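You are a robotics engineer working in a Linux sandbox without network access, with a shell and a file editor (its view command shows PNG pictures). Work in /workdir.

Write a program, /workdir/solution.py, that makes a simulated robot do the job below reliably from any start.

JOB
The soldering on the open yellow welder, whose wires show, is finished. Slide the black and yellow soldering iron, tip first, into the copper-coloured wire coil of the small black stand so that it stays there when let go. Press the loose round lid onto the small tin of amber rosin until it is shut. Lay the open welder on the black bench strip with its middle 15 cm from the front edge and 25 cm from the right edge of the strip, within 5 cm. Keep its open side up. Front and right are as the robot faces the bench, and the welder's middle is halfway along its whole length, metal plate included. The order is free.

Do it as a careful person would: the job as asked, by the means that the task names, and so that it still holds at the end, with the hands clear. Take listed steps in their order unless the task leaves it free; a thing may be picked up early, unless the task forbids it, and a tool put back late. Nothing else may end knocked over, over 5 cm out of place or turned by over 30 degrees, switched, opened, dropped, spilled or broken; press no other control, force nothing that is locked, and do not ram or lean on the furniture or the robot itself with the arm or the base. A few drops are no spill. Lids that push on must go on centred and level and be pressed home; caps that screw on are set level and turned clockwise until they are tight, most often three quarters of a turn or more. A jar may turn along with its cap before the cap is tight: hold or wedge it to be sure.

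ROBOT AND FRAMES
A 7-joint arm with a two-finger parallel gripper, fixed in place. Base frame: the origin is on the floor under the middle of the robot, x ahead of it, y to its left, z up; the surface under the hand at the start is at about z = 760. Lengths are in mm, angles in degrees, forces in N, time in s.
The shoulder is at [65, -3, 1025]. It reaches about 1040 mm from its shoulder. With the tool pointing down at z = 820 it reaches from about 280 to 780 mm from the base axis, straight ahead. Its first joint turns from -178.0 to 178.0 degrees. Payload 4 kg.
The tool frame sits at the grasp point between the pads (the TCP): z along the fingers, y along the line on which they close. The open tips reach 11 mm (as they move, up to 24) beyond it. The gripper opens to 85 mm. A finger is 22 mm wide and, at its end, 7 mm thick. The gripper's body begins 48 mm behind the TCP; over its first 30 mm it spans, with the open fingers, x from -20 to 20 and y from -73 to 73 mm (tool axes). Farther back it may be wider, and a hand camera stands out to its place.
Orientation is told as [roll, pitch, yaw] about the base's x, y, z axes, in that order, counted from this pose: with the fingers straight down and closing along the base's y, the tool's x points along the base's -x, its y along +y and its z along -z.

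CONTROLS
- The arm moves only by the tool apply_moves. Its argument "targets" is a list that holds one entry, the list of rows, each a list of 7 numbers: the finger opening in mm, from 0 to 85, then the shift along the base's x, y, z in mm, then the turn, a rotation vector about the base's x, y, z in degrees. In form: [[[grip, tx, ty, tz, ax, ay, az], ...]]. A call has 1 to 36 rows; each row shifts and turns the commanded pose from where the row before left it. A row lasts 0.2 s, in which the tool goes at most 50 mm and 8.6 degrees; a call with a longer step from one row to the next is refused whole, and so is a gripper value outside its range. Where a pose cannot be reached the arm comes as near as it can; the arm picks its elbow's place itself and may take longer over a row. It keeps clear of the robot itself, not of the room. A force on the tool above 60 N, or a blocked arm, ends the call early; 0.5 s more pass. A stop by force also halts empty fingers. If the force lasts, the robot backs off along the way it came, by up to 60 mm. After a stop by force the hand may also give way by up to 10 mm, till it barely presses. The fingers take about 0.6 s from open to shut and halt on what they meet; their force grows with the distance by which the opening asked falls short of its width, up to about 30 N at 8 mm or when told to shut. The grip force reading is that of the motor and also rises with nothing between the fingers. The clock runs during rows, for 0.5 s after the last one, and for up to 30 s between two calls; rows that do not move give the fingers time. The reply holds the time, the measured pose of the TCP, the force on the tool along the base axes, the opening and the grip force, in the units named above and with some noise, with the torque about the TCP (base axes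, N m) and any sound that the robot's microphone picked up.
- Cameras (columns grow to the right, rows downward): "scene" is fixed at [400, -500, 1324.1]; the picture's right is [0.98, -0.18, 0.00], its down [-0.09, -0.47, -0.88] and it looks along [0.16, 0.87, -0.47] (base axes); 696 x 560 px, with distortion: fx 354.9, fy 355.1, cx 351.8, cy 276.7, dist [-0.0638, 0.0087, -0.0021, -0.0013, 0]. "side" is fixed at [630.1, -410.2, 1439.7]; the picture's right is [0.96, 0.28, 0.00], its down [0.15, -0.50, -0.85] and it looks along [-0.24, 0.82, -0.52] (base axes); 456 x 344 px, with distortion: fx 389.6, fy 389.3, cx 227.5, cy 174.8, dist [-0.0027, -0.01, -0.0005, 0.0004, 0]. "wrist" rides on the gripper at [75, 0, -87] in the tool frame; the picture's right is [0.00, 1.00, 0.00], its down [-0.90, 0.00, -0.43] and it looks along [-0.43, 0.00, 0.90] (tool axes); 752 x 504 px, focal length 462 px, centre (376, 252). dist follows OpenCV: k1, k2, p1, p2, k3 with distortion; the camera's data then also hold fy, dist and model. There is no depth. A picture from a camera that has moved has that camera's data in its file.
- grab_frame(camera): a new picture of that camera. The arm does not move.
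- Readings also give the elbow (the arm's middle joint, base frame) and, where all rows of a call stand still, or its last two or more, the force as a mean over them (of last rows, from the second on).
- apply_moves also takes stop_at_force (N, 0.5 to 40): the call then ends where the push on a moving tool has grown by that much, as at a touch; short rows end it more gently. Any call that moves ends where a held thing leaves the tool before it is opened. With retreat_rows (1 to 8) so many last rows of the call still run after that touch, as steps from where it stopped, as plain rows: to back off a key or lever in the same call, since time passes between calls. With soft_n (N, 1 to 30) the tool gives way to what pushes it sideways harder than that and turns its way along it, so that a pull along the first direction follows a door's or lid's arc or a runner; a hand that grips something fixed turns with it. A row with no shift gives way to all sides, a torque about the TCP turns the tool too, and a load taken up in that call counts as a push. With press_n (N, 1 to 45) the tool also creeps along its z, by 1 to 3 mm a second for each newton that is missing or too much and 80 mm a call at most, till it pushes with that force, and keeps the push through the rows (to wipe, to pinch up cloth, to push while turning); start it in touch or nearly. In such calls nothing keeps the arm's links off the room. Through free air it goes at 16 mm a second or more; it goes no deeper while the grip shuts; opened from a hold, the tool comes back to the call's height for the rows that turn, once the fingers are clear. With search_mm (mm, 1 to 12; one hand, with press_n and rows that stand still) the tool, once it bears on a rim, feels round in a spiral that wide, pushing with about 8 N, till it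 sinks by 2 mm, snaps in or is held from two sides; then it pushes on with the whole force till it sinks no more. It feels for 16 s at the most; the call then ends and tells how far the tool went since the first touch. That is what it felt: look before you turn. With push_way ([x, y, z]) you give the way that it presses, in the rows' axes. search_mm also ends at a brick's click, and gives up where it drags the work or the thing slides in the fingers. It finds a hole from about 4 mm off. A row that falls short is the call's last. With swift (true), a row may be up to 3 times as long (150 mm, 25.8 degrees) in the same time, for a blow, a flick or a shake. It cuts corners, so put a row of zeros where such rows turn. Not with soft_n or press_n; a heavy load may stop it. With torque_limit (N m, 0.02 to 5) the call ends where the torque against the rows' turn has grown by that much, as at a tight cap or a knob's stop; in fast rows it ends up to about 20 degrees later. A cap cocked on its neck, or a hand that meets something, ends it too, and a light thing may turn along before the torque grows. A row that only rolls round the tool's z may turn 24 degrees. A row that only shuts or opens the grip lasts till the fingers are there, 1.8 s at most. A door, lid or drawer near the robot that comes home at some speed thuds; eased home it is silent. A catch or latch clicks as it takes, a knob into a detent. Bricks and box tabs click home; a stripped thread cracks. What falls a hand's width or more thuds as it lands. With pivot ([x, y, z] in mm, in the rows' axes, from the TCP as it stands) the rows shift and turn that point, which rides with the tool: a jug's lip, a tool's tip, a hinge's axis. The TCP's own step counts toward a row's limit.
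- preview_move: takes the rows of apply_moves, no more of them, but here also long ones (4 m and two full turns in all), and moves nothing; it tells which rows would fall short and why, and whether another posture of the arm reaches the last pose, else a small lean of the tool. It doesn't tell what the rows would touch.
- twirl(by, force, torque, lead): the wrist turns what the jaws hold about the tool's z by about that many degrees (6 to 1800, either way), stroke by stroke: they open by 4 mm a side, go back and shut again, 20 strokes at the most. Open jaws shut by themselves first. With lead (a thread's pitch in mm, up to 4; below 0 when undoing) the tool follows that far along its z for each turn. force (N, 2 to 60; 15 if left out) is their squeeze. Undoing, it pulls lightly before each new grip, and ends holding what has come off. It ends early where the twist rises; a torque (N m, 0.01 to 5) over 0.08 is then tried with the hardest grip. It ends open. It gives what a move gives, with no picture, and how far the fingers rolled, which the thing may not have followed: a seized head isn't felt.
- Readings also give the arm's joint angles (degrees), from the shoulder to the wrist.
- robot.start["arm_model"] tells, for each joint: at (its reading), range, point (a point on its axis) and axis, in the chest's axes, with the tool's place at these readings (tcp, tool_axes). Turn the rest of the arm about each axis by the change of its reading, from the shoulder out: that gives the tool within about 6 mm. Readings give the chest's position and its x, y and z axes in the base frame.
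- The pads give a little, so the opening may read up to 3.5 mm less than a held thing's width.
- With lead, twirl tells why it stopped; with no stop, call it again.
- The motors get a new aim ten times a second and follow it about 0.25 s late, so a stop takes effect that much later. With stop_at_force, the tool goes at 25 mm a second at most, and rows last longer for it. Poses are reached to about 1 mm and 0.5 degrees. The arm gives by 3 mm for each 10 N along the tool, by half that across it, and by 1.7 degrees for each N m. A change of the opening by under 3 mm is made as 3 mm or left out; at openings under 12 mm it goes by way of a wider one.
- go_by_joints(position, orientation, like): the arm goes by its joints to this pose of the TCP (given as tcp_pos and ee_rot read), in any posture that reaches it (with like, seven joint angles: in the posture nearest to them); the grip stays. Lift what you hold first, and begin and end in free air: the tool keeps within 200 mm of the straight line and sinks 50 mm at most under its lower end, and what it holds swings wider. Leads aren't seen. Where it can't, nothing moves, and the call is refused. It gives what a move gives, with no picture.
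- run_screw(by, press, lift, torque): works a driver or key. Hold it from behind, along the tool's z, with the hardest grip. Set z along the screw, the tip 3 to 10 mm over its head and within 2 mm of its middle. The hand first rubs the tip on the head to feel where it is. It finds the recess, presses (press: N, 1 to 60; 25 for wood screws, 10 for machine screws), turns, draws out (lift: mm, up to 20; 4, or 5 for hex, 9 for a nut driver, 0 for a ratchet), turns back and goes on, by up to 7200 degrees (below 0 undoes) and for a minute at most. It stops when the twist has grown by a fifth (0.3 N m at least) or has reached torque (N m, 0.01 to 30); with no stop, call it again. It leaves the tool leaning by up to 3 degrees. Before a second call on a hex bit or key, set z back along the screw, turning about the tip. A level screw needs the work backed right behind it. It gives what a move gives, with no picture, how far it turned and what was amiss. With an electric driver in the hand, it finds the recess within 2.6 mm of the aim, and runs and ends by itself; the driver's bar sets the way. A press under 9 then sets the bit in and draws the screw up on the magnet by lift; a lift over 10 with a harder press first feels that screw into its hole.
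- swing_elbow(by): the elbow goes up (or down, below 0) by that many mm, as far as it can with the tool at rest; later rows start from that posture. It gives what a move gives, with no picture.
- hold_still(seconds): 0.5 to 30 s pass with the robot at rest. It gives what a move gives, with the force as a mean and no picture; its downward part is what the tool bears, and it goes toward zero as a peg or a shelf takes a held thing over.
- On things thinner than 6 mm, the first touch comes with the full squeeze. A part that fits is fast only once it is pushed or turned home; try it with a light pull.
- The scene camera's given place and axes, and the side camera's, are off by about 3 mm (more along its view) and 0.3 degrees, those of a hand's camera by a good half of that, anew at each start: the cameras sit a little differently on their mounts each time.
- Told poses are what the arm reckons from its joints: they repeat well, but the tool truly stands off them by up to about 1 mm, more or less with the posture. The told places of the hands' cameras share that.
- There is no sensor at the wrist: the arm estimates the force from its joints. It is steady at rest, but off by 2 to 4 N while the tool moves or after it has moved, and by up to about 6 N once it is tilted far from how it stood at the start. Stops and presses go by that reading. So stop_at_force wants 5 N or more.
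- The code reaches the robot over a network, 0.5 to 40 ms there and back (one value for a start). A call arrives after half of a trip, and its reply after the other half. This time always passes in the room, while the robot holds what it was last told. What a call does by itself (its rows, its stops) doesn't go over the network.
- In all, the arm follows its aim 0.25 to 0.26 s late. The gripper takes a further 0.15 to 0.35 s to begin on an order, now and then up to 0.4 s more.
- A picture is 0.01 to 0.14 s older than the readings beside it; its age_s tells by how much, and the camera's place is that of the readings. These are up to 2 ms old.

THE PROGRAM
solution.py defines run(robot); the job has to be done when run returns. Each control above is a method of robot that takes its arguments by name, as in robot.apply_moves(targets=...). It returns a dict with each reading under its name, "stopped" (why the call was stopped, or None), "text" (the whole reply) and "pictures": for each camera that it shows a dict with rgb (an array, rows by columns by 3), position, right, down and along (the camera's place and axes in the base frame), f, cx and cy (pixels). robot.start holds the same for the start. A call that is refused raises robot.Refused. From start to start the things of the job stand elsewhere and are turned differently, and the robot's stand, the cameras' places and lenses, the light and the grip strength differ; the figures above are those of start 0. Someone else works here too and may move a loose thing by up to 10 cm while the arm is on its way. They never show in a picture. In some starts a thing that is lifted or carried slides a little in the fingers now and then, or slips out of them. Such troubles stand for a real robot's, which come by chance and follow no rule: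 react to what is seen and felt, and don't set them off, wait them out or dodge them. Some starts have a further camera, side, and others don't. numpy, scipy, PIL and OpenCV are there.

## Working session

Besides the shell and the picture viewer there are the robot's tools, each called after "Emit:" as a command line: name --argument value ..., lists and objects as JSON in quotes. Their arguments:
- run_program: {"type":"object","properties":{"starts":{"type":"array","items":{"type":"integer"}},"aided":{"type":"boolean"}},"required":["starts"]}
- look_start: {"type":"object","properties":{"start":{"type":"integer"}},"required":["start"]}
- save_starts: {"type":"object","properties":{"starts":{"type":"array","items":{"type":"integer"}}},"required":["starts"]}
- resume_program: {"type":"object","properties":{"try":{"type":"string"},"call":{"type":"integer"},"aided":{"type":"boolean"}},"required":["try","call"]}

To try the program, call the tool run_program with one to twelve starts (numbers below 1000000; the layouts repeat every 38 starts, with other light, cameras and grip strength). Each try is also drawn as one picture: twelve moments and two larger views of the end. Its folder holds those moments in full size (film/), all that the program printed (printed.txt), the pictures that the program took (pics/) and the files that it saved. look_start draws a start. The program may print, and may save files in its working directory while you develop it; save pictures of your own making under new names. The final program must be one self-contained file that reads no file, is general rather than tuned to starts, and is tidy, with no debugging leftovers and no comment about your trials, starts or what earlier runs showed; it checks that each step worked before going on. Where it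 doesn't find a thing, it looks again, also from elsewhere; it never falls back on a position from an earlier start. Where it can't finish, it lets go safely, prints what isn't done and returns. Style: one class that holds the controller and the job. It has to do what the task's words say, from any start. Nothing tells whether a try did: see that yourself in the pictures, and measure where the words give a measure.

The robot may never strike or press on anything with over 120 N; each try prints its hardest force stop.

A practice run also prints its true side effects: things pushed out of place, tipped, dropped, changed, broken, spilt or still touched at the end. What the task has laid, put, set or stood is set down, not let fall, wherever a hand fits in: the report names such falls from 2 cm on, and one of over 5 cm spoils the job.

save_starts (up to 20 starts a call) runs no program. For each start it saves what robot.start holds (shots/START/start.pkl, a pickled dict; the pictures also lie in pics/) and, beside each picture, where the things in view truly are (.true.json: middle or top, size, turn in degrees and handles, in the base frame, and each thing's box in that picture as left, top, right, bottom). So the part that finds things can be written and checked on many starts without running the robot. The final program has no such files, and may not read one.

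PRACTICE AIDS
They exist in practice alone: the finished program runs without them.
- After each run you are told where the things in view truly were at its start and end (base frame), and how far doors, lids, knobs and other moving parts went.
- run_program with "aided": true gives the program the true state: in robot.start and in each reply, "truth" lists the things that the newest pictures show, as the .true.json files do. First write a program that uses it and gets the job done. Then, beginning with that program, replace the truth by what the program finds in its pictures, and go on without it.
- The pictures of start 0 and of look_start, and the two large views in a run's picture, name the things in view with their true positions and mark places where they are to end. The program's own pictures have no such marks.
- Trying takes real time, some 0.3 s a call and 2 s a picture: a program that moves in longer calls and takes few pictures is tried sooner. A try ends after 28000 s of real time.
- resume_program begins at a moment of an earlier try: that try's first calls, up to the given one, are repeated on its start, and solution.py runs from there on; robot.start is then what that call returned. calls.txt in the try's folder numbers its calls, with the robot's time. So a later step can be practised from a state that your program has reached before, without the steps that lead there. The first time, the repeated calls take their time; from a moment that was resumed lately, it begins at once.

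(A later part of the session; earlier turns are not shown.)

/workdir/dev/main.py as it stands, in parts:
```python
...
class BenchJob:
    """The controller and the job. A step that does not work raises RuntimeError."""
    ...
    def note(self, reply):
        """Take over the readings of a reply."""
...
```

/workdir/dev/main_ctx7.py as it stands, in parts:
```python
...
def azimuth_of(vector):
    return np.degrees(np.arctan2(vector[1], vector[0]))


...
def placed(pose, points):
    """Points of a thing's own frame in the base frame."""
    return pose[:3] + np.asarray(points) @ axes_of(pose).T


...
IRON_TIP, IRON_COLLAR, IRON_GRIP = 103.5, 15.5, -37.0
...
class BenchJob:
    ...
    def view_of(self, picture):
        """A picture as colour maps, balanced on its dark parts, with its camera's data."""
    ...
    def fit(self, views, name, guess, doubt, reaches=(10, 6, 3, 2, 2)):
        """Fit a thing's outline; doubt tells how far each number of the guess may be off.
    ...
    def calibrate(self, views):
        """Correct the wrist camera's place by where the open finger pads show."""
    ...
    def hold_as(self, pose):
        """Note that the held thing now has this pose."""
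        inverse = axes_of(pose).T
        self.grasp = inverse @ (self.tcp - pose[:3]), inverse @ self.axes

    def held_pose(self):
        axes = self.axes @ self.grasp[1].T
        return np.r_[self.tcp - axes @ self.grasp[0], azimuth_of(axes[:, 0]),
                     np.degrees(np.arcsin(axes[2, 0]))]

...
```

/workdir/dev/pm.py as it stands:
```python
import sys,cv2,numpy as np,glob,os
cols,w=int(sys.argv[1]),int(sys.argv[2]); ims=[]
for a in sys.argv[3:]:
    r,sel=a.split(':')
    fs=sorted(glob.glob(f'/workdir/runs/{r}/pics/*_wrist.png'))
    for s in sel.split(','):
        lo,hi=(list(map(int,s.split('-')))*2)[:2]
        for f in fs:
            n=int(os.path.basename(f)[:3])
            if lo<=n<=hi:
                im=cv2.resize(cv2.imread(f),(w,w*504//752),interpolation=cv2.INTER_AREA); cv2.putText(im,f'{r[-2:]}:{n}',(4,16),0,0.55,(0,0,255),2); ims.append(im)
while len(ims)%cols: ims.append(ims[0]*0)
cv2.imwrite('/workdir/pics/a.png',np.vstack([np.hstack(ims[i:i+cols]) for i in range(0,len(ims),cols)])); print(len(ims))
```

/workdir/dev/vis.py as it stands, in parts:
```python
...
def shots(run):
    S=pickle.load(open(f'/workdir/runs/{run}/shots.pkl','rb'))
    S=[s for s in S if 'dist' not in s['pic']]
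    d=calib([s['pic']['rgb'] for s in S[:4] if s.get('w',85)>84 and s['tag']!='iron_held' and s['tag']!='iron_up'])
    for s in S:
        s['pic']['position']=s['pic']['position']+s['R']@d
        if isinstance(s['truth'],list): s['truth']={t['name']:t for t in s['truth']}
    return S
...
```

View /workdir/pics/a.png

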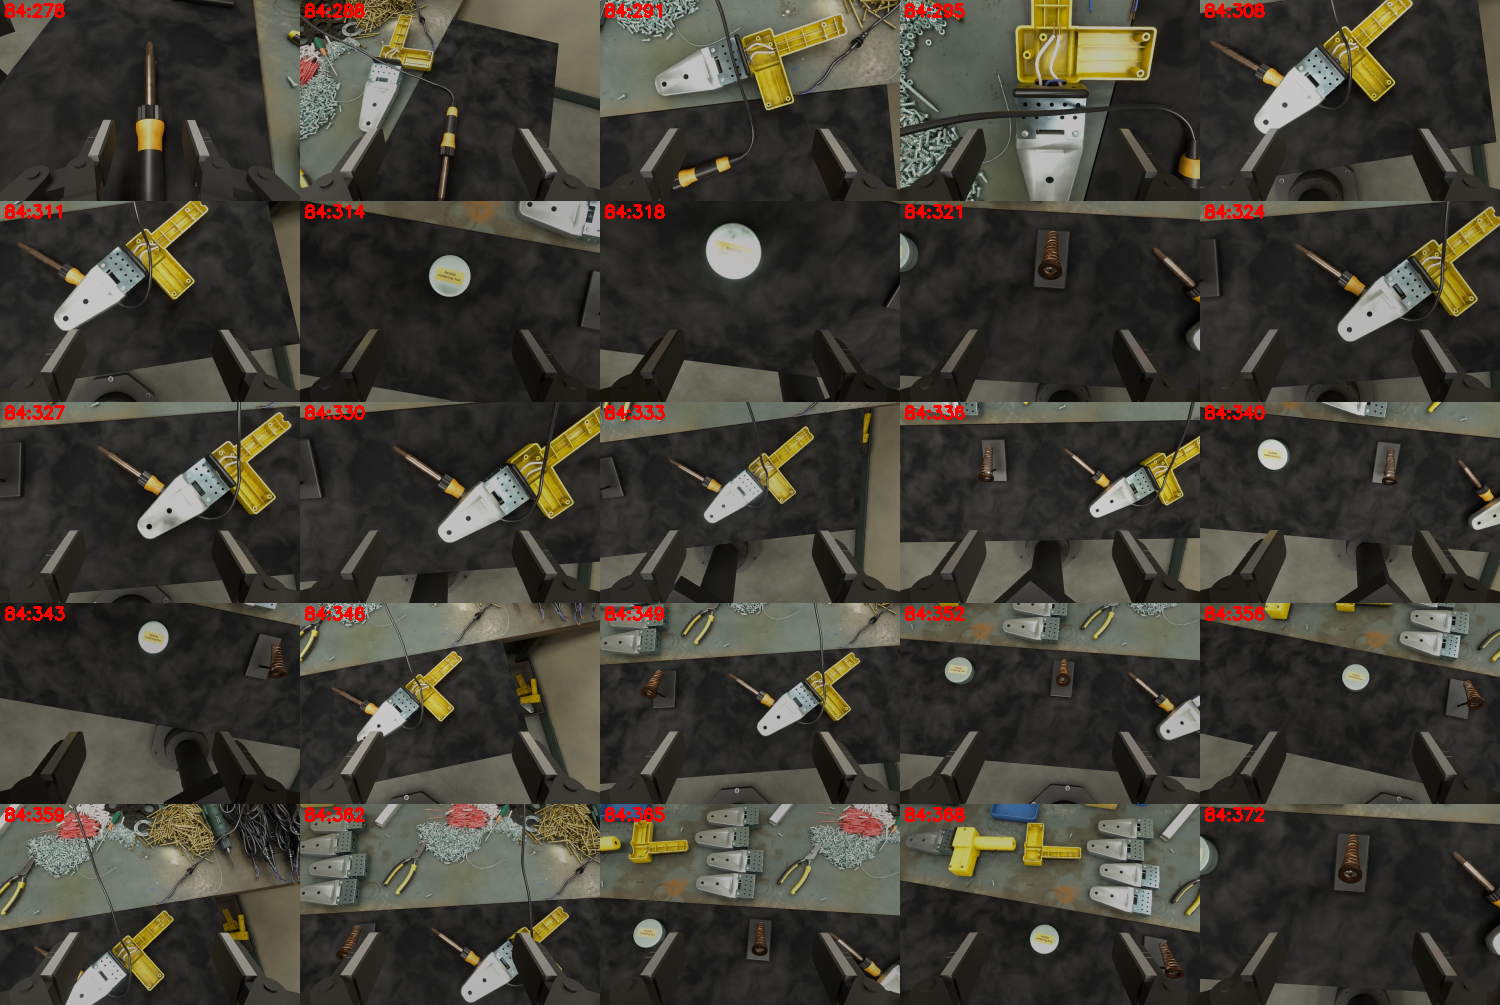

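```bash
cd /workdir/runs; for d in $(ls -d 01* 020* 021* 022* 032*); do [ -f $d/log.txt ] && ! grep -q DROP $d/log.txt && grep -H "held thing left" $d/log.txt | sed -e 's/apply //; s/  */ /g; s/.log.txt//; s/the held thing.*//; s/q \[[^]]*\]//' | cut -c1-170; done; python ../dev/pm.py 5 300 031_start83:72-140 031_start86:72-140
```

```text
015_start11:73 105.5 x3.0 aim_iron/carry/move [229. 416.5 963. ] F [-2.2 -0.8 -1.4] w 0.0  !! stopped in row 13: 
015_start16:72 99.9 x2.7 aim_iron/carry/move [477.6 277.2 899. ] F [ 0. -0.6 -0.7] w 0.0  !! stopped in row 5: 
018_start24:36 49.4 x1.2 view_from/carry/move [190.6 406.1 884.3] F [-1.2 0.8 -1.7] w 0.0  !! stopped in row 12: 
018_start28:82 107.4 x3.0 aim_iron/carry/move [458.2 231.5 813. ] F [ 0.2 -3.8 -3.4] w 0.0  !! stopped in row 5: 
022_start39:60 81.7 x1.3 shut_tin/put_lid_on/move [ 92.2 614.3 806.8] F [1.5 0.1 1. ] w 53.6  !! stopped in row 5: 
022_start41:80 116.5 x2.6 aim_iron/carry/move [416.3 55.7 961.2] F [ 0.1 -2.3 -0.9] w 0.0  !! stopped in row 12: 
022_start41:99 143.7 x2.5 aim_iron/carry/move [451.6 23. 957.7] F [ 0.5 -0.5 0.4] w 0.0  !! stopped in row 9: 
022_start41:116 175.7 x2.7 aim_iron/carry/move [425.3 63.9 960.4] F [-0.5 -0.9 0.1] w 0.0  !! stopped in row 10: 
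032_start83:77 106.6 x2.9 aim_iron/carry/move [458.4 232. 812.1] F [ 0.5 -1.6 3. ] w 0.0  !! stopped in row 5: 
032_start84:79 109.9 x3.5 aim_iron/carry/move [541. 283.6 958.2] F [ 0.5 0.6 -0.5] w 0.0  !! stopped in row 9: 
032_start86:78 111.0 x3.1 aim_iron/carry/move [493. 337.5 812.2] F [2.3 1.4 0.7] w 0.0  !! stopped in row 5: 
30
```

View /workdir/pics/a.png

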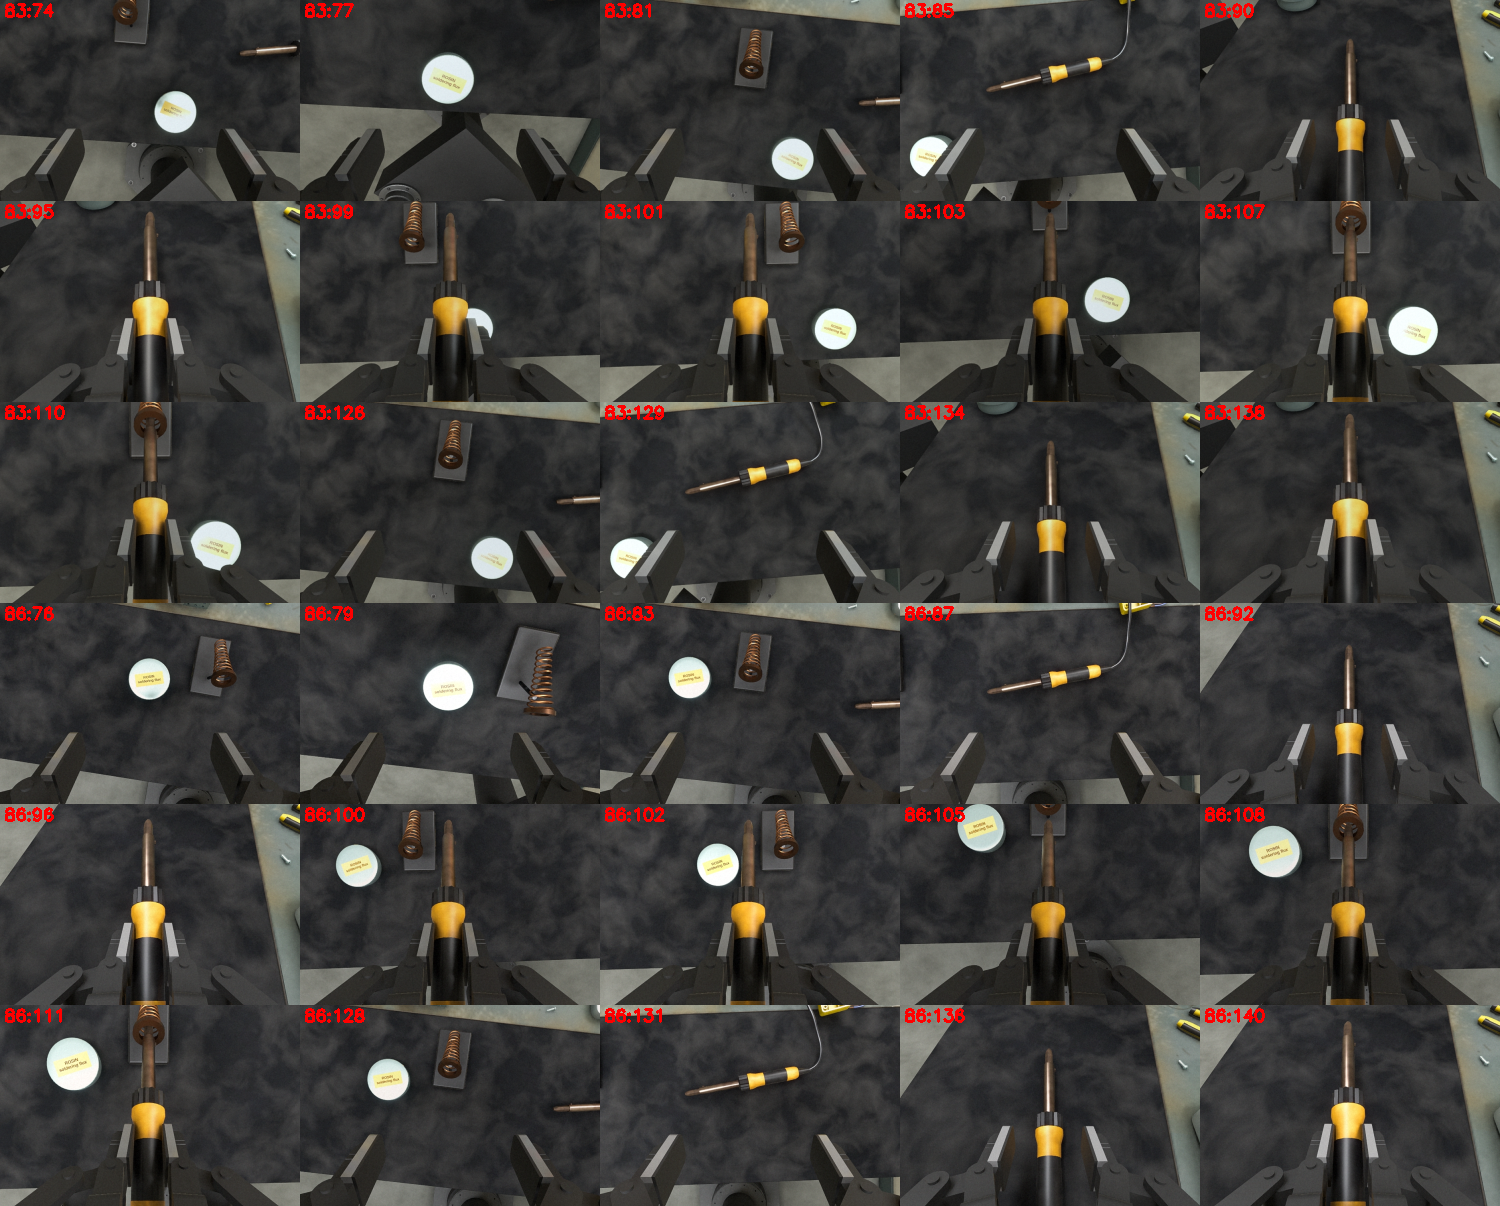

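```bash
cd /workdir/dev; cat > t40.py <<'E'
import sys,glob,json,os,cv2,numpy as np
np.set_printoptions(suppress=True,precision=1,linewidth=200)
exec(open('main.py').read())
class Rb: start=dict(tcp_pos=[0,0,0],ee_rot=[0,0,0],gripper_width=0)
CAM=np.column_stack([[0,1,0],[-0.9026,0,-0.4305],[-0.4305,0,0.9026]])
def load(job,f):
    j=json.load(open(f[:-3]+'json')); pic={k:(np.array(v) if isinstance(v,list) else v) for k,v in j.items()}; pic['rgb']=cv2.imread(f)[...,::-1]
    return pic
if __name__=='__main__':
    f=glob.glob('/workdir/runs/031_start83/pics/095_wrist.png')[0]; print(json.load(open(f[:-3]+'json')))
    import pickle
    for d in sorted(glob.glob('/workdir/runs/022*')+glob.glob('/workdir/runs/032*')):
        if not os.path.exists(d+'/shots.pkl'): continue
        out=[]
        for s in pickle.load(open(d+'/shots.pkl','rb')):
            if s['held'] is not None and ('aim_iron' in s['tag'] or 'slide' in s['tag']):
                t=s['truth']['soldering iron']; c=(np.array(t['centre'])-s['p'])@s['R']; tilt=np.degrees(np.arcsin(s['R'][2,0]))
                a=np.radians(52.9); along=c[0]*np.cos(a)+c[2]*np.sin(a); down=-c[0]*np.sin(a)+c[2]*np.cos(a)
                out.append('%.0f/%.1f/%.0f'%(along,down,tilt-(t['tilt']-90)))
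        print(d[-11:],' '.join(out))
E
python t40.py; python pm.py 3 500 031_start83:103-110 031_start86:105-111
```

```text
{'position': [481.7, 213.6, 924.3], 'right': [0.588, 0.8088, 0.0002], 'down': [0.6956, -0.5056, -0.5103], 'along': [-0.4126, 0.3003, -0.86], 'f': 462.2, 'cx': 376.0, 'cy': 252.0, 'age_s': 0.092}
022_start38 39/11.4/53 39/11.2/53 39/12.1/53 39/11.7/53 39/11.5/53 39/12.7/53 39/11.5/54 39/11.8/54
022_start39 39/11.2/54 39/13.1/56 38/13.4/56 38/13.5/56 38/13.6/56 38/13.7/56 38/13.6/55 38/13.4/56
022_start40 38/11.7/54 38/11.8/54 38/12.0/54 38/11.3/54 37/12.2/54 38/11.6/54 38/11.4/54 38/12.1/55
022_start41 38/11.7/54 38/12.0/55 38/12.2/54 38/11.0/54 38/11.7/54 38/11.4/54 38/11.7/54 38/11.7/54 39/10.7/54 38/11.2/54 38/12.1/54
022_start42 38/11.5/54 39/11.8/54 39/11.4/54 38/11.3/54 38/11.8/54 38/11.6/54 38/11.4/54 38/11.4/54
022_start43 38/10.7/53 38/11.0/53 37/11.0/53 37/10.6/53 38/10.7/53 37/10.6/53 38/10.8/53 38/10.4/53
022_start44 37/11.6/54 38/12.0/54 38/11.3/54 38/11.9/54 38/11.5/54 38/12.0/54 39/11.7/54 38/11.2/54
022_start45 39/12.2/54 38/12.7/55 38/11.8/54 38/12.6/54 38/12.5/54 38/12.4/54 37/12.9/55 38/12.7/55
022_start46 38/11.6/54 39/12.1/54 38/12.7/55 38/12.3/55 38/11.9/54 38/12.0/54 39/12.4/54 38/12.4/54
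022_start47 37/11.8/54 37/12.1/55 37/13.1/56 38/13.3/57 38/12.9/57 38/13.1/57 38/13.9/57 38/13.8/57
022_start48 39/12.7/54 37/13.0/54 37/12.9/54 38/13.1/55 37/13.1/54 37/12.4/54 37/12.3/54 37/12.7/54
022_start49 39/12.0/54 39/11.5/54 39/11.3/54 39/11.6/54 38/12.1/54 39/11.6/54 38/11.1/54 39/12.2/54
032_start83 37/11.5/54 38/11.3/55 38/10.8/54 38/11.2/54 38/11.2/54 38/11.3/54 38/11.8/54 38/11.3/54
032_start84 40/11.1/54 38/12.4/54 38/12.0/54 38/12.6/54 38/12.4/54 38/12.2/54 38/12.3/54 38/12.4/54 38/13.0/54
032_start86 38/11.3/54 39/11.5/54 39/11.5/55 39/11.4/54 39/11.2/54 38/11.6/54 39/11.6/54 39/11.5/54
6
```

View /workdir/pics/a.png

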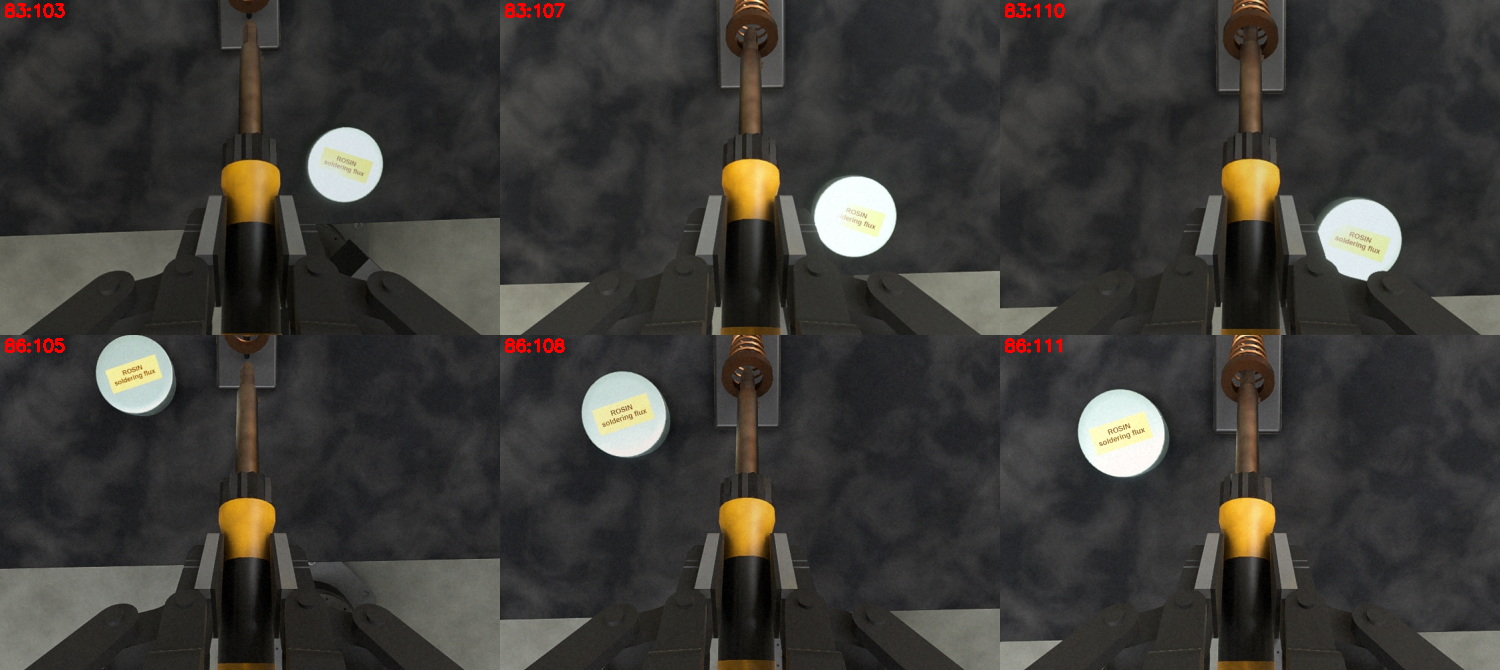

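```bash
cd /workdir/dev; for s in 83 86; do paste <(ls ../runs/031_start$s/pics/*wrist.png | sed 's/.*pics.//; s/_wrist.png//' | tail -n +2) <(grep grab ../runs/031_start$s/calls.txt | cut -d' ' -f1) | tr '\t' ':' | tr '\n' ' '; echo; done
cat > x_state.py <<'E'

import pickle
def run(robot):
    o=robot.grab_frame(camera='wrist'); h=robot.hold_still(seconds=0.5)
    pickle.dump((o,h),open('state.pkl','wb'))
    job=BenchJob(robot); job.note(h)
    for t in o['truth']:
        if t['name'] in('soldering iron','iron stand coil'): print({k:v for k,v in t.items() if k in('name','centre','top','yaw','tilt')})
        if t['name']=='soldering iron':
            c=(np.array(t['centre'])-job.tcp)@job.axes; a=np.radians(52.9)
            print(c[0]*np.cos(a)+c[2]*np.sin(a),-c[0]*np.sin(a)+c[2]*np.cos(a),np.degrees(np.arcsin(job.axes[2,0]))-(t['tilt']-90),job.width)
E
cat main.py x_state.py > ../solution.py
```

```text
004:3 007:6 011:9 014:12 018:15 022:18 025:21 029:24 033:28 038:32 043:36 050:41 057:47 060:50 074:61 077:64 081:67 085:70 090:74 095:78 099:81 101:83 103:85 107:88 110:91 126:104 129:107 134:111 138:115 142:118 144:120 146:122 150:125 152:127 154:129 156:131 163:137 167:141 171:144 175:148 189:160 
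004:3 007:6 011:9 014:12 018:15 022:18 026:21 029:24 034:28 039:32 045:37 051:42 058:48 062:51 076:62 079:65 083:68 087:71 092:75 096:79 100:82 102:84 105:86 108:89 111:92 128:105 131:108 136:112 140:116 144:119 146:121 148:123 151:126 153:128 156:130 158:132 164:138 169:142 173:145 177:149 191:161 
```

Emit:
resume_program --try "031_start83" --call 85 --aided true

```text
start 83: the program ran to its end; ended at 118 s after 2 calls; force stops 0; side effects: iron is still touched; iron cord is still touched; picture: runs/033_start83/film.png
truly, at the start (base frame, mm): soldering iron middle [426.0, 254.0, 773.0], turned 54.0 degrees; iron stand coil top [283.0, 495.0, 795.0], turned -136.0 degrees; rosin tin middle [206.0, 307.0, 770.0], turned 162.0 degrees; open welder middle [611.0, 294.0, 786.0], turned -34.0 degrees; black bench strip top [152.0, 491.0, 760.0], turned -45.0 degrees; iron cord middle [678.0, 502.0, 1037.0]; short screw middle [449.0, 442.0, 762.0], turned -25.0 degrees; stripped cord end middle [655.0, 206.0, 763.0], turned 162.0 degrees; solder wire middle [625.0, 396.0, 761.0], turned -45.0 degrees; housing screw middle [578.0, 441.0, 762.0], turned 85.0 degrees; housing screw middle [567.0, 457.0, 762.0], turned 42.0 degrees; short screw middle [550.0, 467.0, 762.0], turned -49.0 degrees; short screw middle [614.0, 447.0, 762.0], turned -28.0 degrees; cord tail middle [710.0, 197.0, 766.0]; long-nose pliers middle [481.0, 529.0, 766.0], turned 10.0 degrees; strain relief middle [765.0, 192.0, 768.0], turned -6.0 degrees
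truly, at the end (base frame, mm): soldering iron middle [159.0, 376.0, 910.0], turned -55.0 degrees; iron stand coil top [283.0, 495.0, 795.0], turned -136.0 degrees; rosin tin middle [209.0, 312.0, 770.0], turned 162.0 degrees; open welder middle [611.0, 294.0, 786.0], turned -34.0 degrees; black bench strip top [152.0, 491.0, 760.0], turned -45.0 degrees; rosin tin lid middle [209.0, 312.0, 779.0], turned -65.0 degrees; iron stand middle [261.0, 474.0, 804.0], turned -45.0 degrees; heater plate middle [287.0, 629.0, 771.0], turned -47.0 degrees; long-nose pliers middle [481.0, 529.0, 766.0], turned 10.0 degrees; pliers handle middle [452.0, 551.0, 766.0], turned to 0.0 degrees (shut 0.0, open 28.0); heater plate middle [348.0, 665.0, 771.0], turned -45.0 degrees; iron cord middle [510.0, 539.0, 1093.0]
truly, parts that move: pliers handle turns from 0 (shut) to 28 (open) degrees: 0 at the start, 0 to 0 on the way, 0 at the end
{'name': 'soldering iron', 'centre': [159.0, 376.0, 910.0], 'yaw': -55.0, 'tilt': 57}
39.278906200637195 13.263296698778571 53.6 20.1
{'name': 'iron stand coil', 'top': [283.0, 495.0, 795.0], 'yaw': -136.0}
```

Emit:
resume_program --try "031_start86" --call 86 --aided true

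```text
start 86: the program ran to its end; ended at 122 s after 2 calls; force stops 0; side effects: iron is still touched; iron cord is still touched; picture: runs/034_start86/film.png
truly, at the start (base frame, mm): soldering iron middle [461.0, 361.0, 773.0], turned 54.0 degrees; iron stand coil top [318.0, 601.0, 795.0], turned -136.0 degrees; rosin tin middle [203.0, 616.0, 770.0], turned 128.0 degrees; open welder middle [646.0, 401.0, 786.0], turned -34.0 degrees; black bench strip top [187.0, 598.0, 760.0], turned -45.0 degrees
truly, at the end (base frame, mm): soldering iron middle [195.0, 481.0, 908.0], turned -53.0 degrees; iron stand coil top [318.0, 601.0, 795.0], turned -136.0 degrees; rosin tin middle [202.0, 621.0, 770.0], turned 127.0 degrees; open welder middle [646.0, 401.0, 786.0], turned -34.0 degrees; black bench strip top [187.0, 598.0, 760.0], turned -45.0 degrees; rosin tin lid middle [202.0, 621.0, 779.0], turned -28.0 degrees; iron stand middle [297.0, 580.0, 804.0], turned -45.0 degrees; heater plate middle [322.0, 735.0, 771.0], turned -47.0 degrees; long-nose pliers middle [516.0, 635.0, 766.0], turned 10.0 degrees; pliers handle middle [488.0, 657.0, 766.0], turned to 0.0 degrees (shut 0.0, open 28.0); heater plate middle [384.0, 771.0, 771.0], turned -45.0 degrees; iron cord middle [546.0, 642.0, 1093.0]
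truly, parts that move: pliers handle turns from 0 (shut) to 28 (open) degrees: 0 at the start, 0 to 0 on the way, 0 at the end
{'name': 'soldering iron', 'centre': [195.0, 481.0, 908.0], 'yaw': -53.0, 'tilt': 57}
39.395110075581634 12.056061817397833 53.89999999999999 20.4
{'name': 'iron stand coil', 'top': [318.0, 601.0, 795.0], 'yaw': -136.0}
```

```bash
cd /workdir/runs; python - <<'E'
import cv2,numpy as np
def crop(r,n,x,y,w=150,h=150,s=2.5):
    im=cv2.imread(f'{r}/pics/{n:03d}_wrist.png')[y:y+h,x:x+w].astype(float)
    im=255*(im/255)**0.6
    im=cv2.resize(im,None,fx=s,fy=s,interpolation=cv2.INTER_CUBIC).clip(0,255).astype(np.uint8); cv2.putText(im,f'{r[-2:]}:{n}',(4,16),0,0.55,(0,0,255),2); return im
rows=[[crop('031_start83',n,300,0) for n in (95,103,107,110)],[crop('031_start86',n,300,0) for n in (96,105,108,111)],[crop('031_start84',113,300,0),crop('031_start84',90,300,80),crop('031_start83',150,300,0),crop('031_start83',152,300,0)]]
cv2.imwrite('/workdir/pics/a.png',np.vstack([np.hstack(r) for r in rows]))
E
```

```text
(no output)
```

View /workdir/pics/a.png

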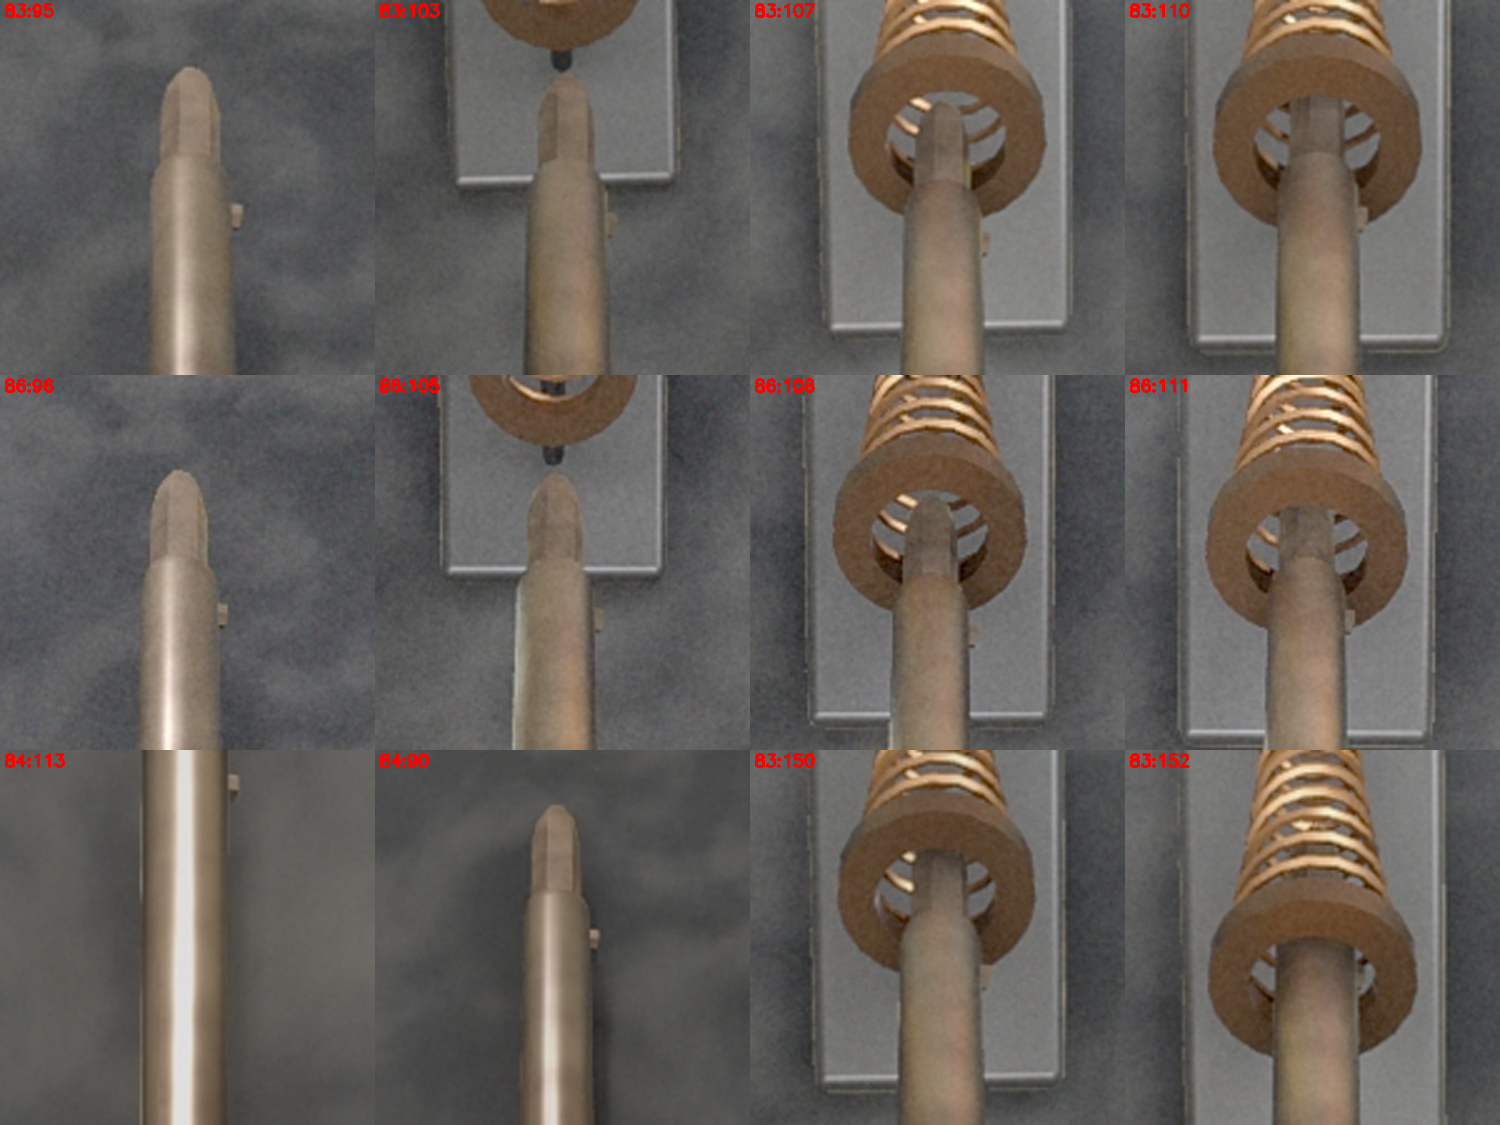

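```bash
cd /workdir/dev; cat > t41.py <<'E'
from t40 import *
import pickle
def views_of(job,run,ns):
    out=[]
    for n in ns:
        pic=load(job,f'/workdir/runs/{run}/pics/{n:03d}_wrist.png')
        A=np.column_stack([pic['right'],pic['down'],pic['along']]); job.axes=A@CAM.T; job.tcp=pic['position']-job.axes@OFF
        out.append(job.view_of(pic))
    return out
o,h=pickle.load(open('/workdir/runs/033_start83/state.pkl','rb')); job=BenchJob(Rb); job.note(h); pic=o['pictures']['wrist']
CAM=job.axes.T@np.column_stack([pic['right'],pic['down'],pic['along']]); OFF=(pic['position']-job.tcp)@job.axes
if __name__=='__main__':
  print(OFF)
  for run,res,cal,ns,top in (('031_start83','033_start83',(7,11,14,18),(90,95,99,101,103,107,134,138,142,144,146),(283,495,795)),('031_start86','034_start86',(7,11,14,18),(92,96,100,102,105,108,136,140,144,146,148),(318,601,795))):
    job=BenchJob(Rb); job.calibrate(views_of(job,run,cal)); print(run,job.camera_shift)
    mouth=np.r_[top,44,-35.]; mouth[:3]=placed(mouth,[-72,0,0])
    vs=views_of(job,run,ns)
    o,h=pickle.load(open(f'/workdir/runs/{res}/state.pkl','rb')); job.note(h); vs.append(job.view_of(o['pictures']['wrist']))
    print('mouth err',job.fit(vs[2:4],'stand',mouth,(4,4,.6,.25,.01))[0]-mouth)
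    a=np.radians(52.9)
    for n,v in zip((*ns,'replay'),vs):
        if n in(90,92,134,136): continue
        T=v['tool']; al=T@[np.cos(a),0,np.sin(a)]; dn=T@[-np.sin(a),0,np.cos(a)]
        g=np.r_[v['tcp']+37*al+10*dn,azimuth_of(al),np.degrees(np.arcsin(al[2]))]; s=''
        for doubt in ((3,3,3,1,3),(30,30,30,10,30)):
            p,sh=job.fit([v],'iron',g,doubt); tip=placed(p,IRON_TIP*X)-v['tcp']
            s+=' | %.1f %.1f %.1f tip %.1f %.1f sh %.2f'%((p[:3]-v['tcp'])@al+2,(p[:3]-v['tcp'])@dn,52.9+g[4]-p[4],tip@al,tip@dn,sh)
        print(n,v['tcp'],s)
E
python t41.py
```

```text
[ 75.7  -0.9 -87.9]
031_start83 [-2.8  0.7  4.6]
mouth err [-1.2 -1.6 -0.9 -0.1 -0. ]
95 [457.3 232.6 812.5]  | 38.7 11.6 54.2 tip 140.1 13.9 sh 0.84 | 38.7 11.6 54.2 tip 140.2 13.9 sh 0.84
99 [205.9 356.8 962.5]  | 39.7 13.8 54.2 tip 141.2 16.2 sh 0.89 | 39.7 13.8 54.2 tip 141.2 16.2 sh 0.89
101 [139.3 428.1 961.5]  | 39.7 13.9 54.1 tip 141.2 16.1 sh 0.87 | 39.7 13.9 54.1 tip 141.2 16.1 sh 0.87
103 [139.9 358.4 942.3]  | 40.0 13.6 51.8 tip 141.5 11.7 sh 0.71 | 40.0 13.6 51.8 tip 141.5 11.7 sh 0.71
107 [167.1 385.1 916.6]  | 42.0 15.3 48.5 tip 143.2 7.3 sh 0.52 | 42.0 15.3 48.5 tip 143.2 7.3 sh 0.52
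138 [454.8 234.5 812.4]  | 38.4 12.3 54.4 tip 139.9 15.1 sh 0.83 | 38.4 12.3 54.4 tip 139.9 15.1 sh 0.83
142 [214.1 365.5 962.9]  | 38.7 13.0 54.4 tip 140.1 15.7 sh 0.84 | 38.7 13.0 54.3 tip 140.1 15.7 sh 0.84
144 [147.5 436.2 962.3]  | 40.3 14.4 50.0 tip 141.7 9.1 sh 0.52 | 40.3 14.4 49.9 tip 141.7 9.1 sh 0.59
146 [148.  367.3 943.1]  | 40.0 14.4 51.3 tip 141.5 11.6 sh 0.64 | 40.1 14.5 51.3 tip 141.5 11.6 sh 0.64
replay [139.8 358.3 942.2]  | 40.0 13.4 51.9 tip 141.5 11.6 sh 0.66 | 40.0 13.5 51.9 tip 141.5 11.6 sh 0.66
031_start86 [ 1.6  2.3 -0.8]
mouth err [-0.6 -1.7 -1.5 -0.1 -0. ]
96 [492.9 336.9 812.3]  | 39.2 11.2 54.4 tip 140.7 14.0 sh 0.84 | 39.2 11.2 54.4 tip 140.7 14.0 sh 0.84
100 [241.4 461.9 961.9]  | 39.2 12.0 54.4 tip 140.7 14.8 sh 0.78 | 39.2 12.0 54.4 tip 140.7 14.8 sh 0.78
102 [175.8 531.1 961.6]  | 39.2 12.0 54.4 tip 140.6 14.7 sh 0.77 | 39.2 12.0 54.4 tip 140.6 14.7 sh 0.77
105 [175.6 462.3 939.3]  | 39.6 11.9 51.5 tip 141.1 9.5 sh 0.61 | 39.6 11.9 51.5 tip 141.1 9.5 sh 0.61
108 [203.4 489.9 913.5]  | 40.9 13.2 49.5 tip 142.2 7.1 sh 0.55 | 40.9 13.2 49.5 tip 142.2 7.1 sh 0.53
140 [493.2 338.2 812.9]  | 39.3 11.8 54.9 tip 140.8 15.4 sh 0.88 | 39.3 11.8 54.9 tip 140.8 15.4 sh 0.88
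144 [248.5 466.6 963.1]  | 39.2 12.0 55.1 tip 140.6 16.0 sh 0.84 | 39.2 11.9 55.1 tip 140.7 15.9 sh 0.84
146 [182.6 534.4 962.5]  | 40.3 13.9 55.7 tip 141.7 18.9 sh 0.87 | 40.3 13.9 55.7 tip 141.7 18.9 sh 0.87
148 [181.5 466.  942. ]  | 39.9 12.0 52.4 tip 141.4 11.1 sh 0.32 | 40.2 12.4 52.3 tip 141.7 11.3 sh 0.33
replay [175.4 462.4 939.1]  | 39.7 11.5 51.7 tip 141.2 9.2 sh 0.67 | 39.7 11.5 51.7 tip 141.2 9.2 sh 0.66
```

```bash
cd /workdir/dev; cat > t42.py <<'E'
from t41 import *
a=np.radians(52.9)
def seqs():
    for d in sorted(glob.glob('/workdir/runs/031*')):
        run=os.path.basename(d); ns=[int(os.path.basename(f)[:3]) for f in sorted(glob.glob(d+'/pics/*wrist.png'))]
        job=BenchJob(Rb); job.calibrate(views_of(job,run,ns[2:6]))
        info=[]
        for n in ns:
            j=json.load(open(f'{d}/pics/{n:03d}_wrist.json')); A=np.column_stack([j['right'],j['down'],j['along']])@CAM.T
            info.append(((np.array(j['position'])-A@OFF)[2],np.degrees(np.arcsin(A[2,0]))))
        for i,(z,t) in enumerate(info):
            if abs(z-812.4)<2 and abs(t-56)<3 and i+3<len(ns) and all(abs(info[i+k][1]-21)<2.5 for k in(1,2,3)):
                yield run[-7:]+':%d'%ns[i],job,views_of(job,run,ns[i:i+4]),None
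    for d in sorted(glob.glob('/workdir/runs/022*')+glob.glob('/workdir/runs/032*')):
        S=[s for s in pickle.load(open(d+'/shots.pkl','rb')) if s['held'] is not None and 'aim_iron' in s['tag']][-4:]
        job=BenchJob(Rb); vs=[]; tr=[]
        for s in S:
            job.tcp,job.axes,job.camera_shift=s['p'],s['R'],s['shift']; vs.append(job.view_of(dict(s['pic'],rgb=cv2.imdecode(s['pic']['rgb'],1))))
            t=s['truth']['soldering iron']; c=(np.array(t['centre'])-s['p'])@s['R']; tilt=np.degrees(np.arcsin(s['R'][2,0]))
            tr.append(-c[0]*np.sin(a)+c[2]*np.cos(a)+101.5*np.sin(np.radians(tilt-(t['tilt']-90)-52.9)))
        yield d[-11:],job,vs,np.mean(tr[1:])
def tipdown(job,p): return (placed(p,IRON_TIP*X)-job.tcp)@job.axes@[-np.sin(a),0,np.cos(a)]
if __name__=='__main__':
  for name,job,vs,tr in seqs():
    v=vs[0]; job.tcp,job.axes=v['tcp'],v['tool']; T=v['tool']; al=T@[np.cos(a),0,np.sin(a)]; dn=T@[-np.sin(a),0,np.cos(a)]
    job.hold_as(np.r_[v['tcp']+37*al+10*dn,azimuth_of(al),np.degrees(np.arcsin(al[2]))-1.6]); s=''
    for v in vs:
        job.tcp,job.axes=v['tcp'],v['tool']; e=job.held_pose()
        f=[job.fit([v],'iron',e,(3,3,3,1,3),r) for r in((3,2,2),(10,6,3,2,2))]
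        s+=' | '+' '.join('%.1f(%.2f)'%(tipdown(job,p),sh) for p,sh in f)
        job.hold_as(max(f,key=lambda x:x[1])[0])
    print(name,s,'true %.1f'%tr if tr else '')
E
python t42.py
```

```text
start80:95  | 14.2(0.68) 14.0(0.89) | 14.7(0.67) 14.7(0.65) | 14.9(0.64) 14.9(0.64) | 14.9(0.71) 14.8(0.72) 
start81:118  | 14.2(0.40) 13.3(0.86) | 14.7(0.80) 14.7(0.81) | 14.7(0.87) 14.6(0.85) | 14.6(0.84) 14.6(0.78) 
start82:113  | 13.2(0.88) 13.2(0.84) | 13.6(0.88) 13.6(0.88) | 13.9(0.85) 13.9(0.86) | 13.6(0.88) 13.6(0.89) 
start83:95  | 13.9(0.84) 13.9(0.83) | 16.0(0.84) 16.2(0.88) | 16.1(0.87) 16.1(0.87) | 16.0(0.90) 16.0(0.90) 
start83:138  | 15.1(0.82) 15.0(0.83) | 15.7(0.83) 15.7(0.83) | 15.5(0.78) 16.0(0.72) | 15.5(0.86) 15.8(0.67) 
start86:96  | 14.0(0.84) 14.0(0.84) | 14.8(0.78) 14.8(0.78) | 14.7(0.77) 14.7(0.77) | 14.7(0.84) 14.7(0.75) 
start86:140  | 15.4(0.88) 15.4(0.88) | 15.8(0.84) 16.0(0.84) | 18.9(0.87) 18.9(0.87) | 29.6(0.79) 26.9(0.83) 
start87:95  | 14.3(0.86) 14.3(0.85) | 14.7(0.86) 14.7(0.84) | 15.0(0.92) 15.0(0.85) | 14.7(0.85) 14.7(0.86) 
start88:97  | 13.9(0.85) 13.9(0.85) | 14.1(0.82) 14.1(0.79) | 14.4(0.89) 14.4(0.86) | 14.2(0.84) 14.2(0.84) 
start89:95  | 14.1(0.88) 14.1(0.85) | 14.2(0.74) 14.2(0.72) | 14.6(0.83) 14.6(0.88) | 14.6(0.74) 14.6(0.76) 
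start90:95  | 14.1(0.84) 14.1(0.81) | 14.5(0.83) 14.5(0.83) | 14.7(0.87) 14.7(0.87) | 14.4(0.89) 14.4(0.88) 
start91:94  | 13.6(0.83) 13.6(0.83) | 14.3(0.85) 14.3(0.83) | 14.6(0.84) 14.6(0.81) | 14.5(0.83) 14.5(0.83) 
022_start38  | 13.0(0.82) 13.0(0.82) | 13.2(0.87) 13.2(0.87) | 13.4(0.85) 13.4(0.83) | 13.2(0.89) 13.2(0.90) true 12.5
022_start39  | 13.2(0.83) 13.2(0.83) | 18.4(0.80) 18.5(0.81) | 18.8(0.84) 18.8(0.84) | 18.6(0.79) 18.7(0.79) true 18.7
022_start40  | 13.5(0.89) 13.5(0.91) | 14.5(0.84) 14.5(0.86) | 14.2(0.81) 14.2(0.81) | 14.3(0.84) 14.3(0.82) true 13.2
022_start41  | 14.2(0.88) 14.2(0.89) | 14.1(0.88) 14.1(0.88) | 14.0(0.86) 14.0(0.86) | 14.5(0.88) 14.5(0.88) true 13.7
022_start42  | 14.0(0.84) 14.0(0.89) | 13.8(0.91) 13.8(0.91) | 14.0(0.85) 14.0(0.84) | 14.1(0.88) 14.1(0.88) true 12.9
022_start43  | 11.1(0.86) 11.1(0.85) | 11.1(0.89) 11.2(0.82) | 11.3(0.88) 11.3(0.85) | 11.4(0.83) 11.4(0.88) true 10.7
022_start44  | 13.9(0.85) 13.9(0.84) | 14.3(0.82) 14.3(0.81) | 14.3(0.76) 14.3(0.76) | 13.9(0.81) 13.9(0.81) true 13.5
022_start45  | 14.3(0.82) 14.3(0.83) | 14.8(0.77) 14.8(0.80) | 14.9(0.81) 14.9(0.84) | 15.1(0.78) 15.1(0.78) true 15.0
022_start46  | 14.4(0.79) 14.4(0.85) | 14.6(0.90) 14.6(0.91) | 15.0(0.90) 15.0(0.90) | 14.9(0.90) 14.9(0.91) true 15.5
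022_start47  | 14.7(0.83) 14.5(0.87) | 17.2(0.85) 17.2(0.81) | 21.3(0.68) 21.8(0.76) | 21.7(0.75) 21.8(0.75) true 18.5
022_start48  | 15.3(0.85) 15.3(0.93) | 15.0(0.83) 15.0(0.90) | 15.4(0.81) 15.4(0.85) | 15.4(0.86) 15.4(0.85) true 15.4
022_start49  | 14.0(0.82) 14.0(0.82) | 13.6(0.84) 13.6(0.89) | 13.7(0.89) 13.7(0.85) | 13.9(0.87) 13.9(0.85) true 12.9
032_start83  | 14.7(0.89) 14.5(0.85) | 15.3(0.85) 15.3(0.85) | 15.0(0.86) 15.0(0.86) | 15.0(0.81) 15.1(0.86) true 13.4
032_start84  | 14.1(0.84) 14.1(0.88) | 14.7(0.84) 14.7(0.82) | 14.8(0.82) 14.8(0.81) | 14.8(0.83) 14.8(0.79) true 14.2
032_start86  | 13.8(0.86) 13.8(0.85) | 14.5(0.76) 14.5(0.76) | 14.9(0.83) 14.9(0.83) | 15.2(0.78) 15.2(0.73) true 14.1
```

```bash
cd /workdir/dev; python - <<'E'
import pickle
for r in('033_start83','034_start86'):
    o,h=pickle.load(open(f'/workdir/runs/{r}/state.pkl','rb')); print(r,h['gripper_force'],h['contact_force'],h['ft_torque'])
E
for s in 84 89; do paste <(ls ../runs/031_start$s/pics/*wrist.png | sed 's/.*pics.//; s/_wrist.png//' | tail -n +2) <(grep grab ../runs/031_start$s/calls.txt | cut -d' ' -f1) | head -26| tr '\t' ':' | tr '\n' ' '; echo; done; ls ../runs/034_start86/film; python - <<'E'
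import cv2,glob
im=cv2.imread('/workdir/runs/034_start86/film.png'); print(im.shape); cv2.imwrite('/workdir/pics/a.png',im[im.shape[0]//2:])
E
```

```text
033_start83 40.2 [1.5, -0.2, -0.7] [0.35, 0.3, 0.08]
034_start86 41.2 [0.5, -0.1, -3.3] [-0.06, -0.01, 0.1]
004:3 007:6 011:9 014:12 018:15 022:18 025:21 029:24 033:28 038:32 043:36 049:41 056:47 060:50 074:61 077:64 081:67 085:70 090:74 094:78 102:84 105:87 109:90 113:94 126:104 129:107 
004:3 007:6 011:9 014:12 018:15 022:18 025:21 029:24 033:28 038:32 043:36 049:41 056:47 060:50 074:61 077:64 081:67 085:70 090:74 095:78 099:81 101:83 103:85 108:89 110:91 112:93 
00_0s.png
01_14s.png
02_27s.png
03_32s.png
04_44s.png
05_56s.png
06_70s.png
07_82s.png
08_95s.png
09_100s.png
10_113s.png
11_122s.png
(1000, 1280, 3)
```

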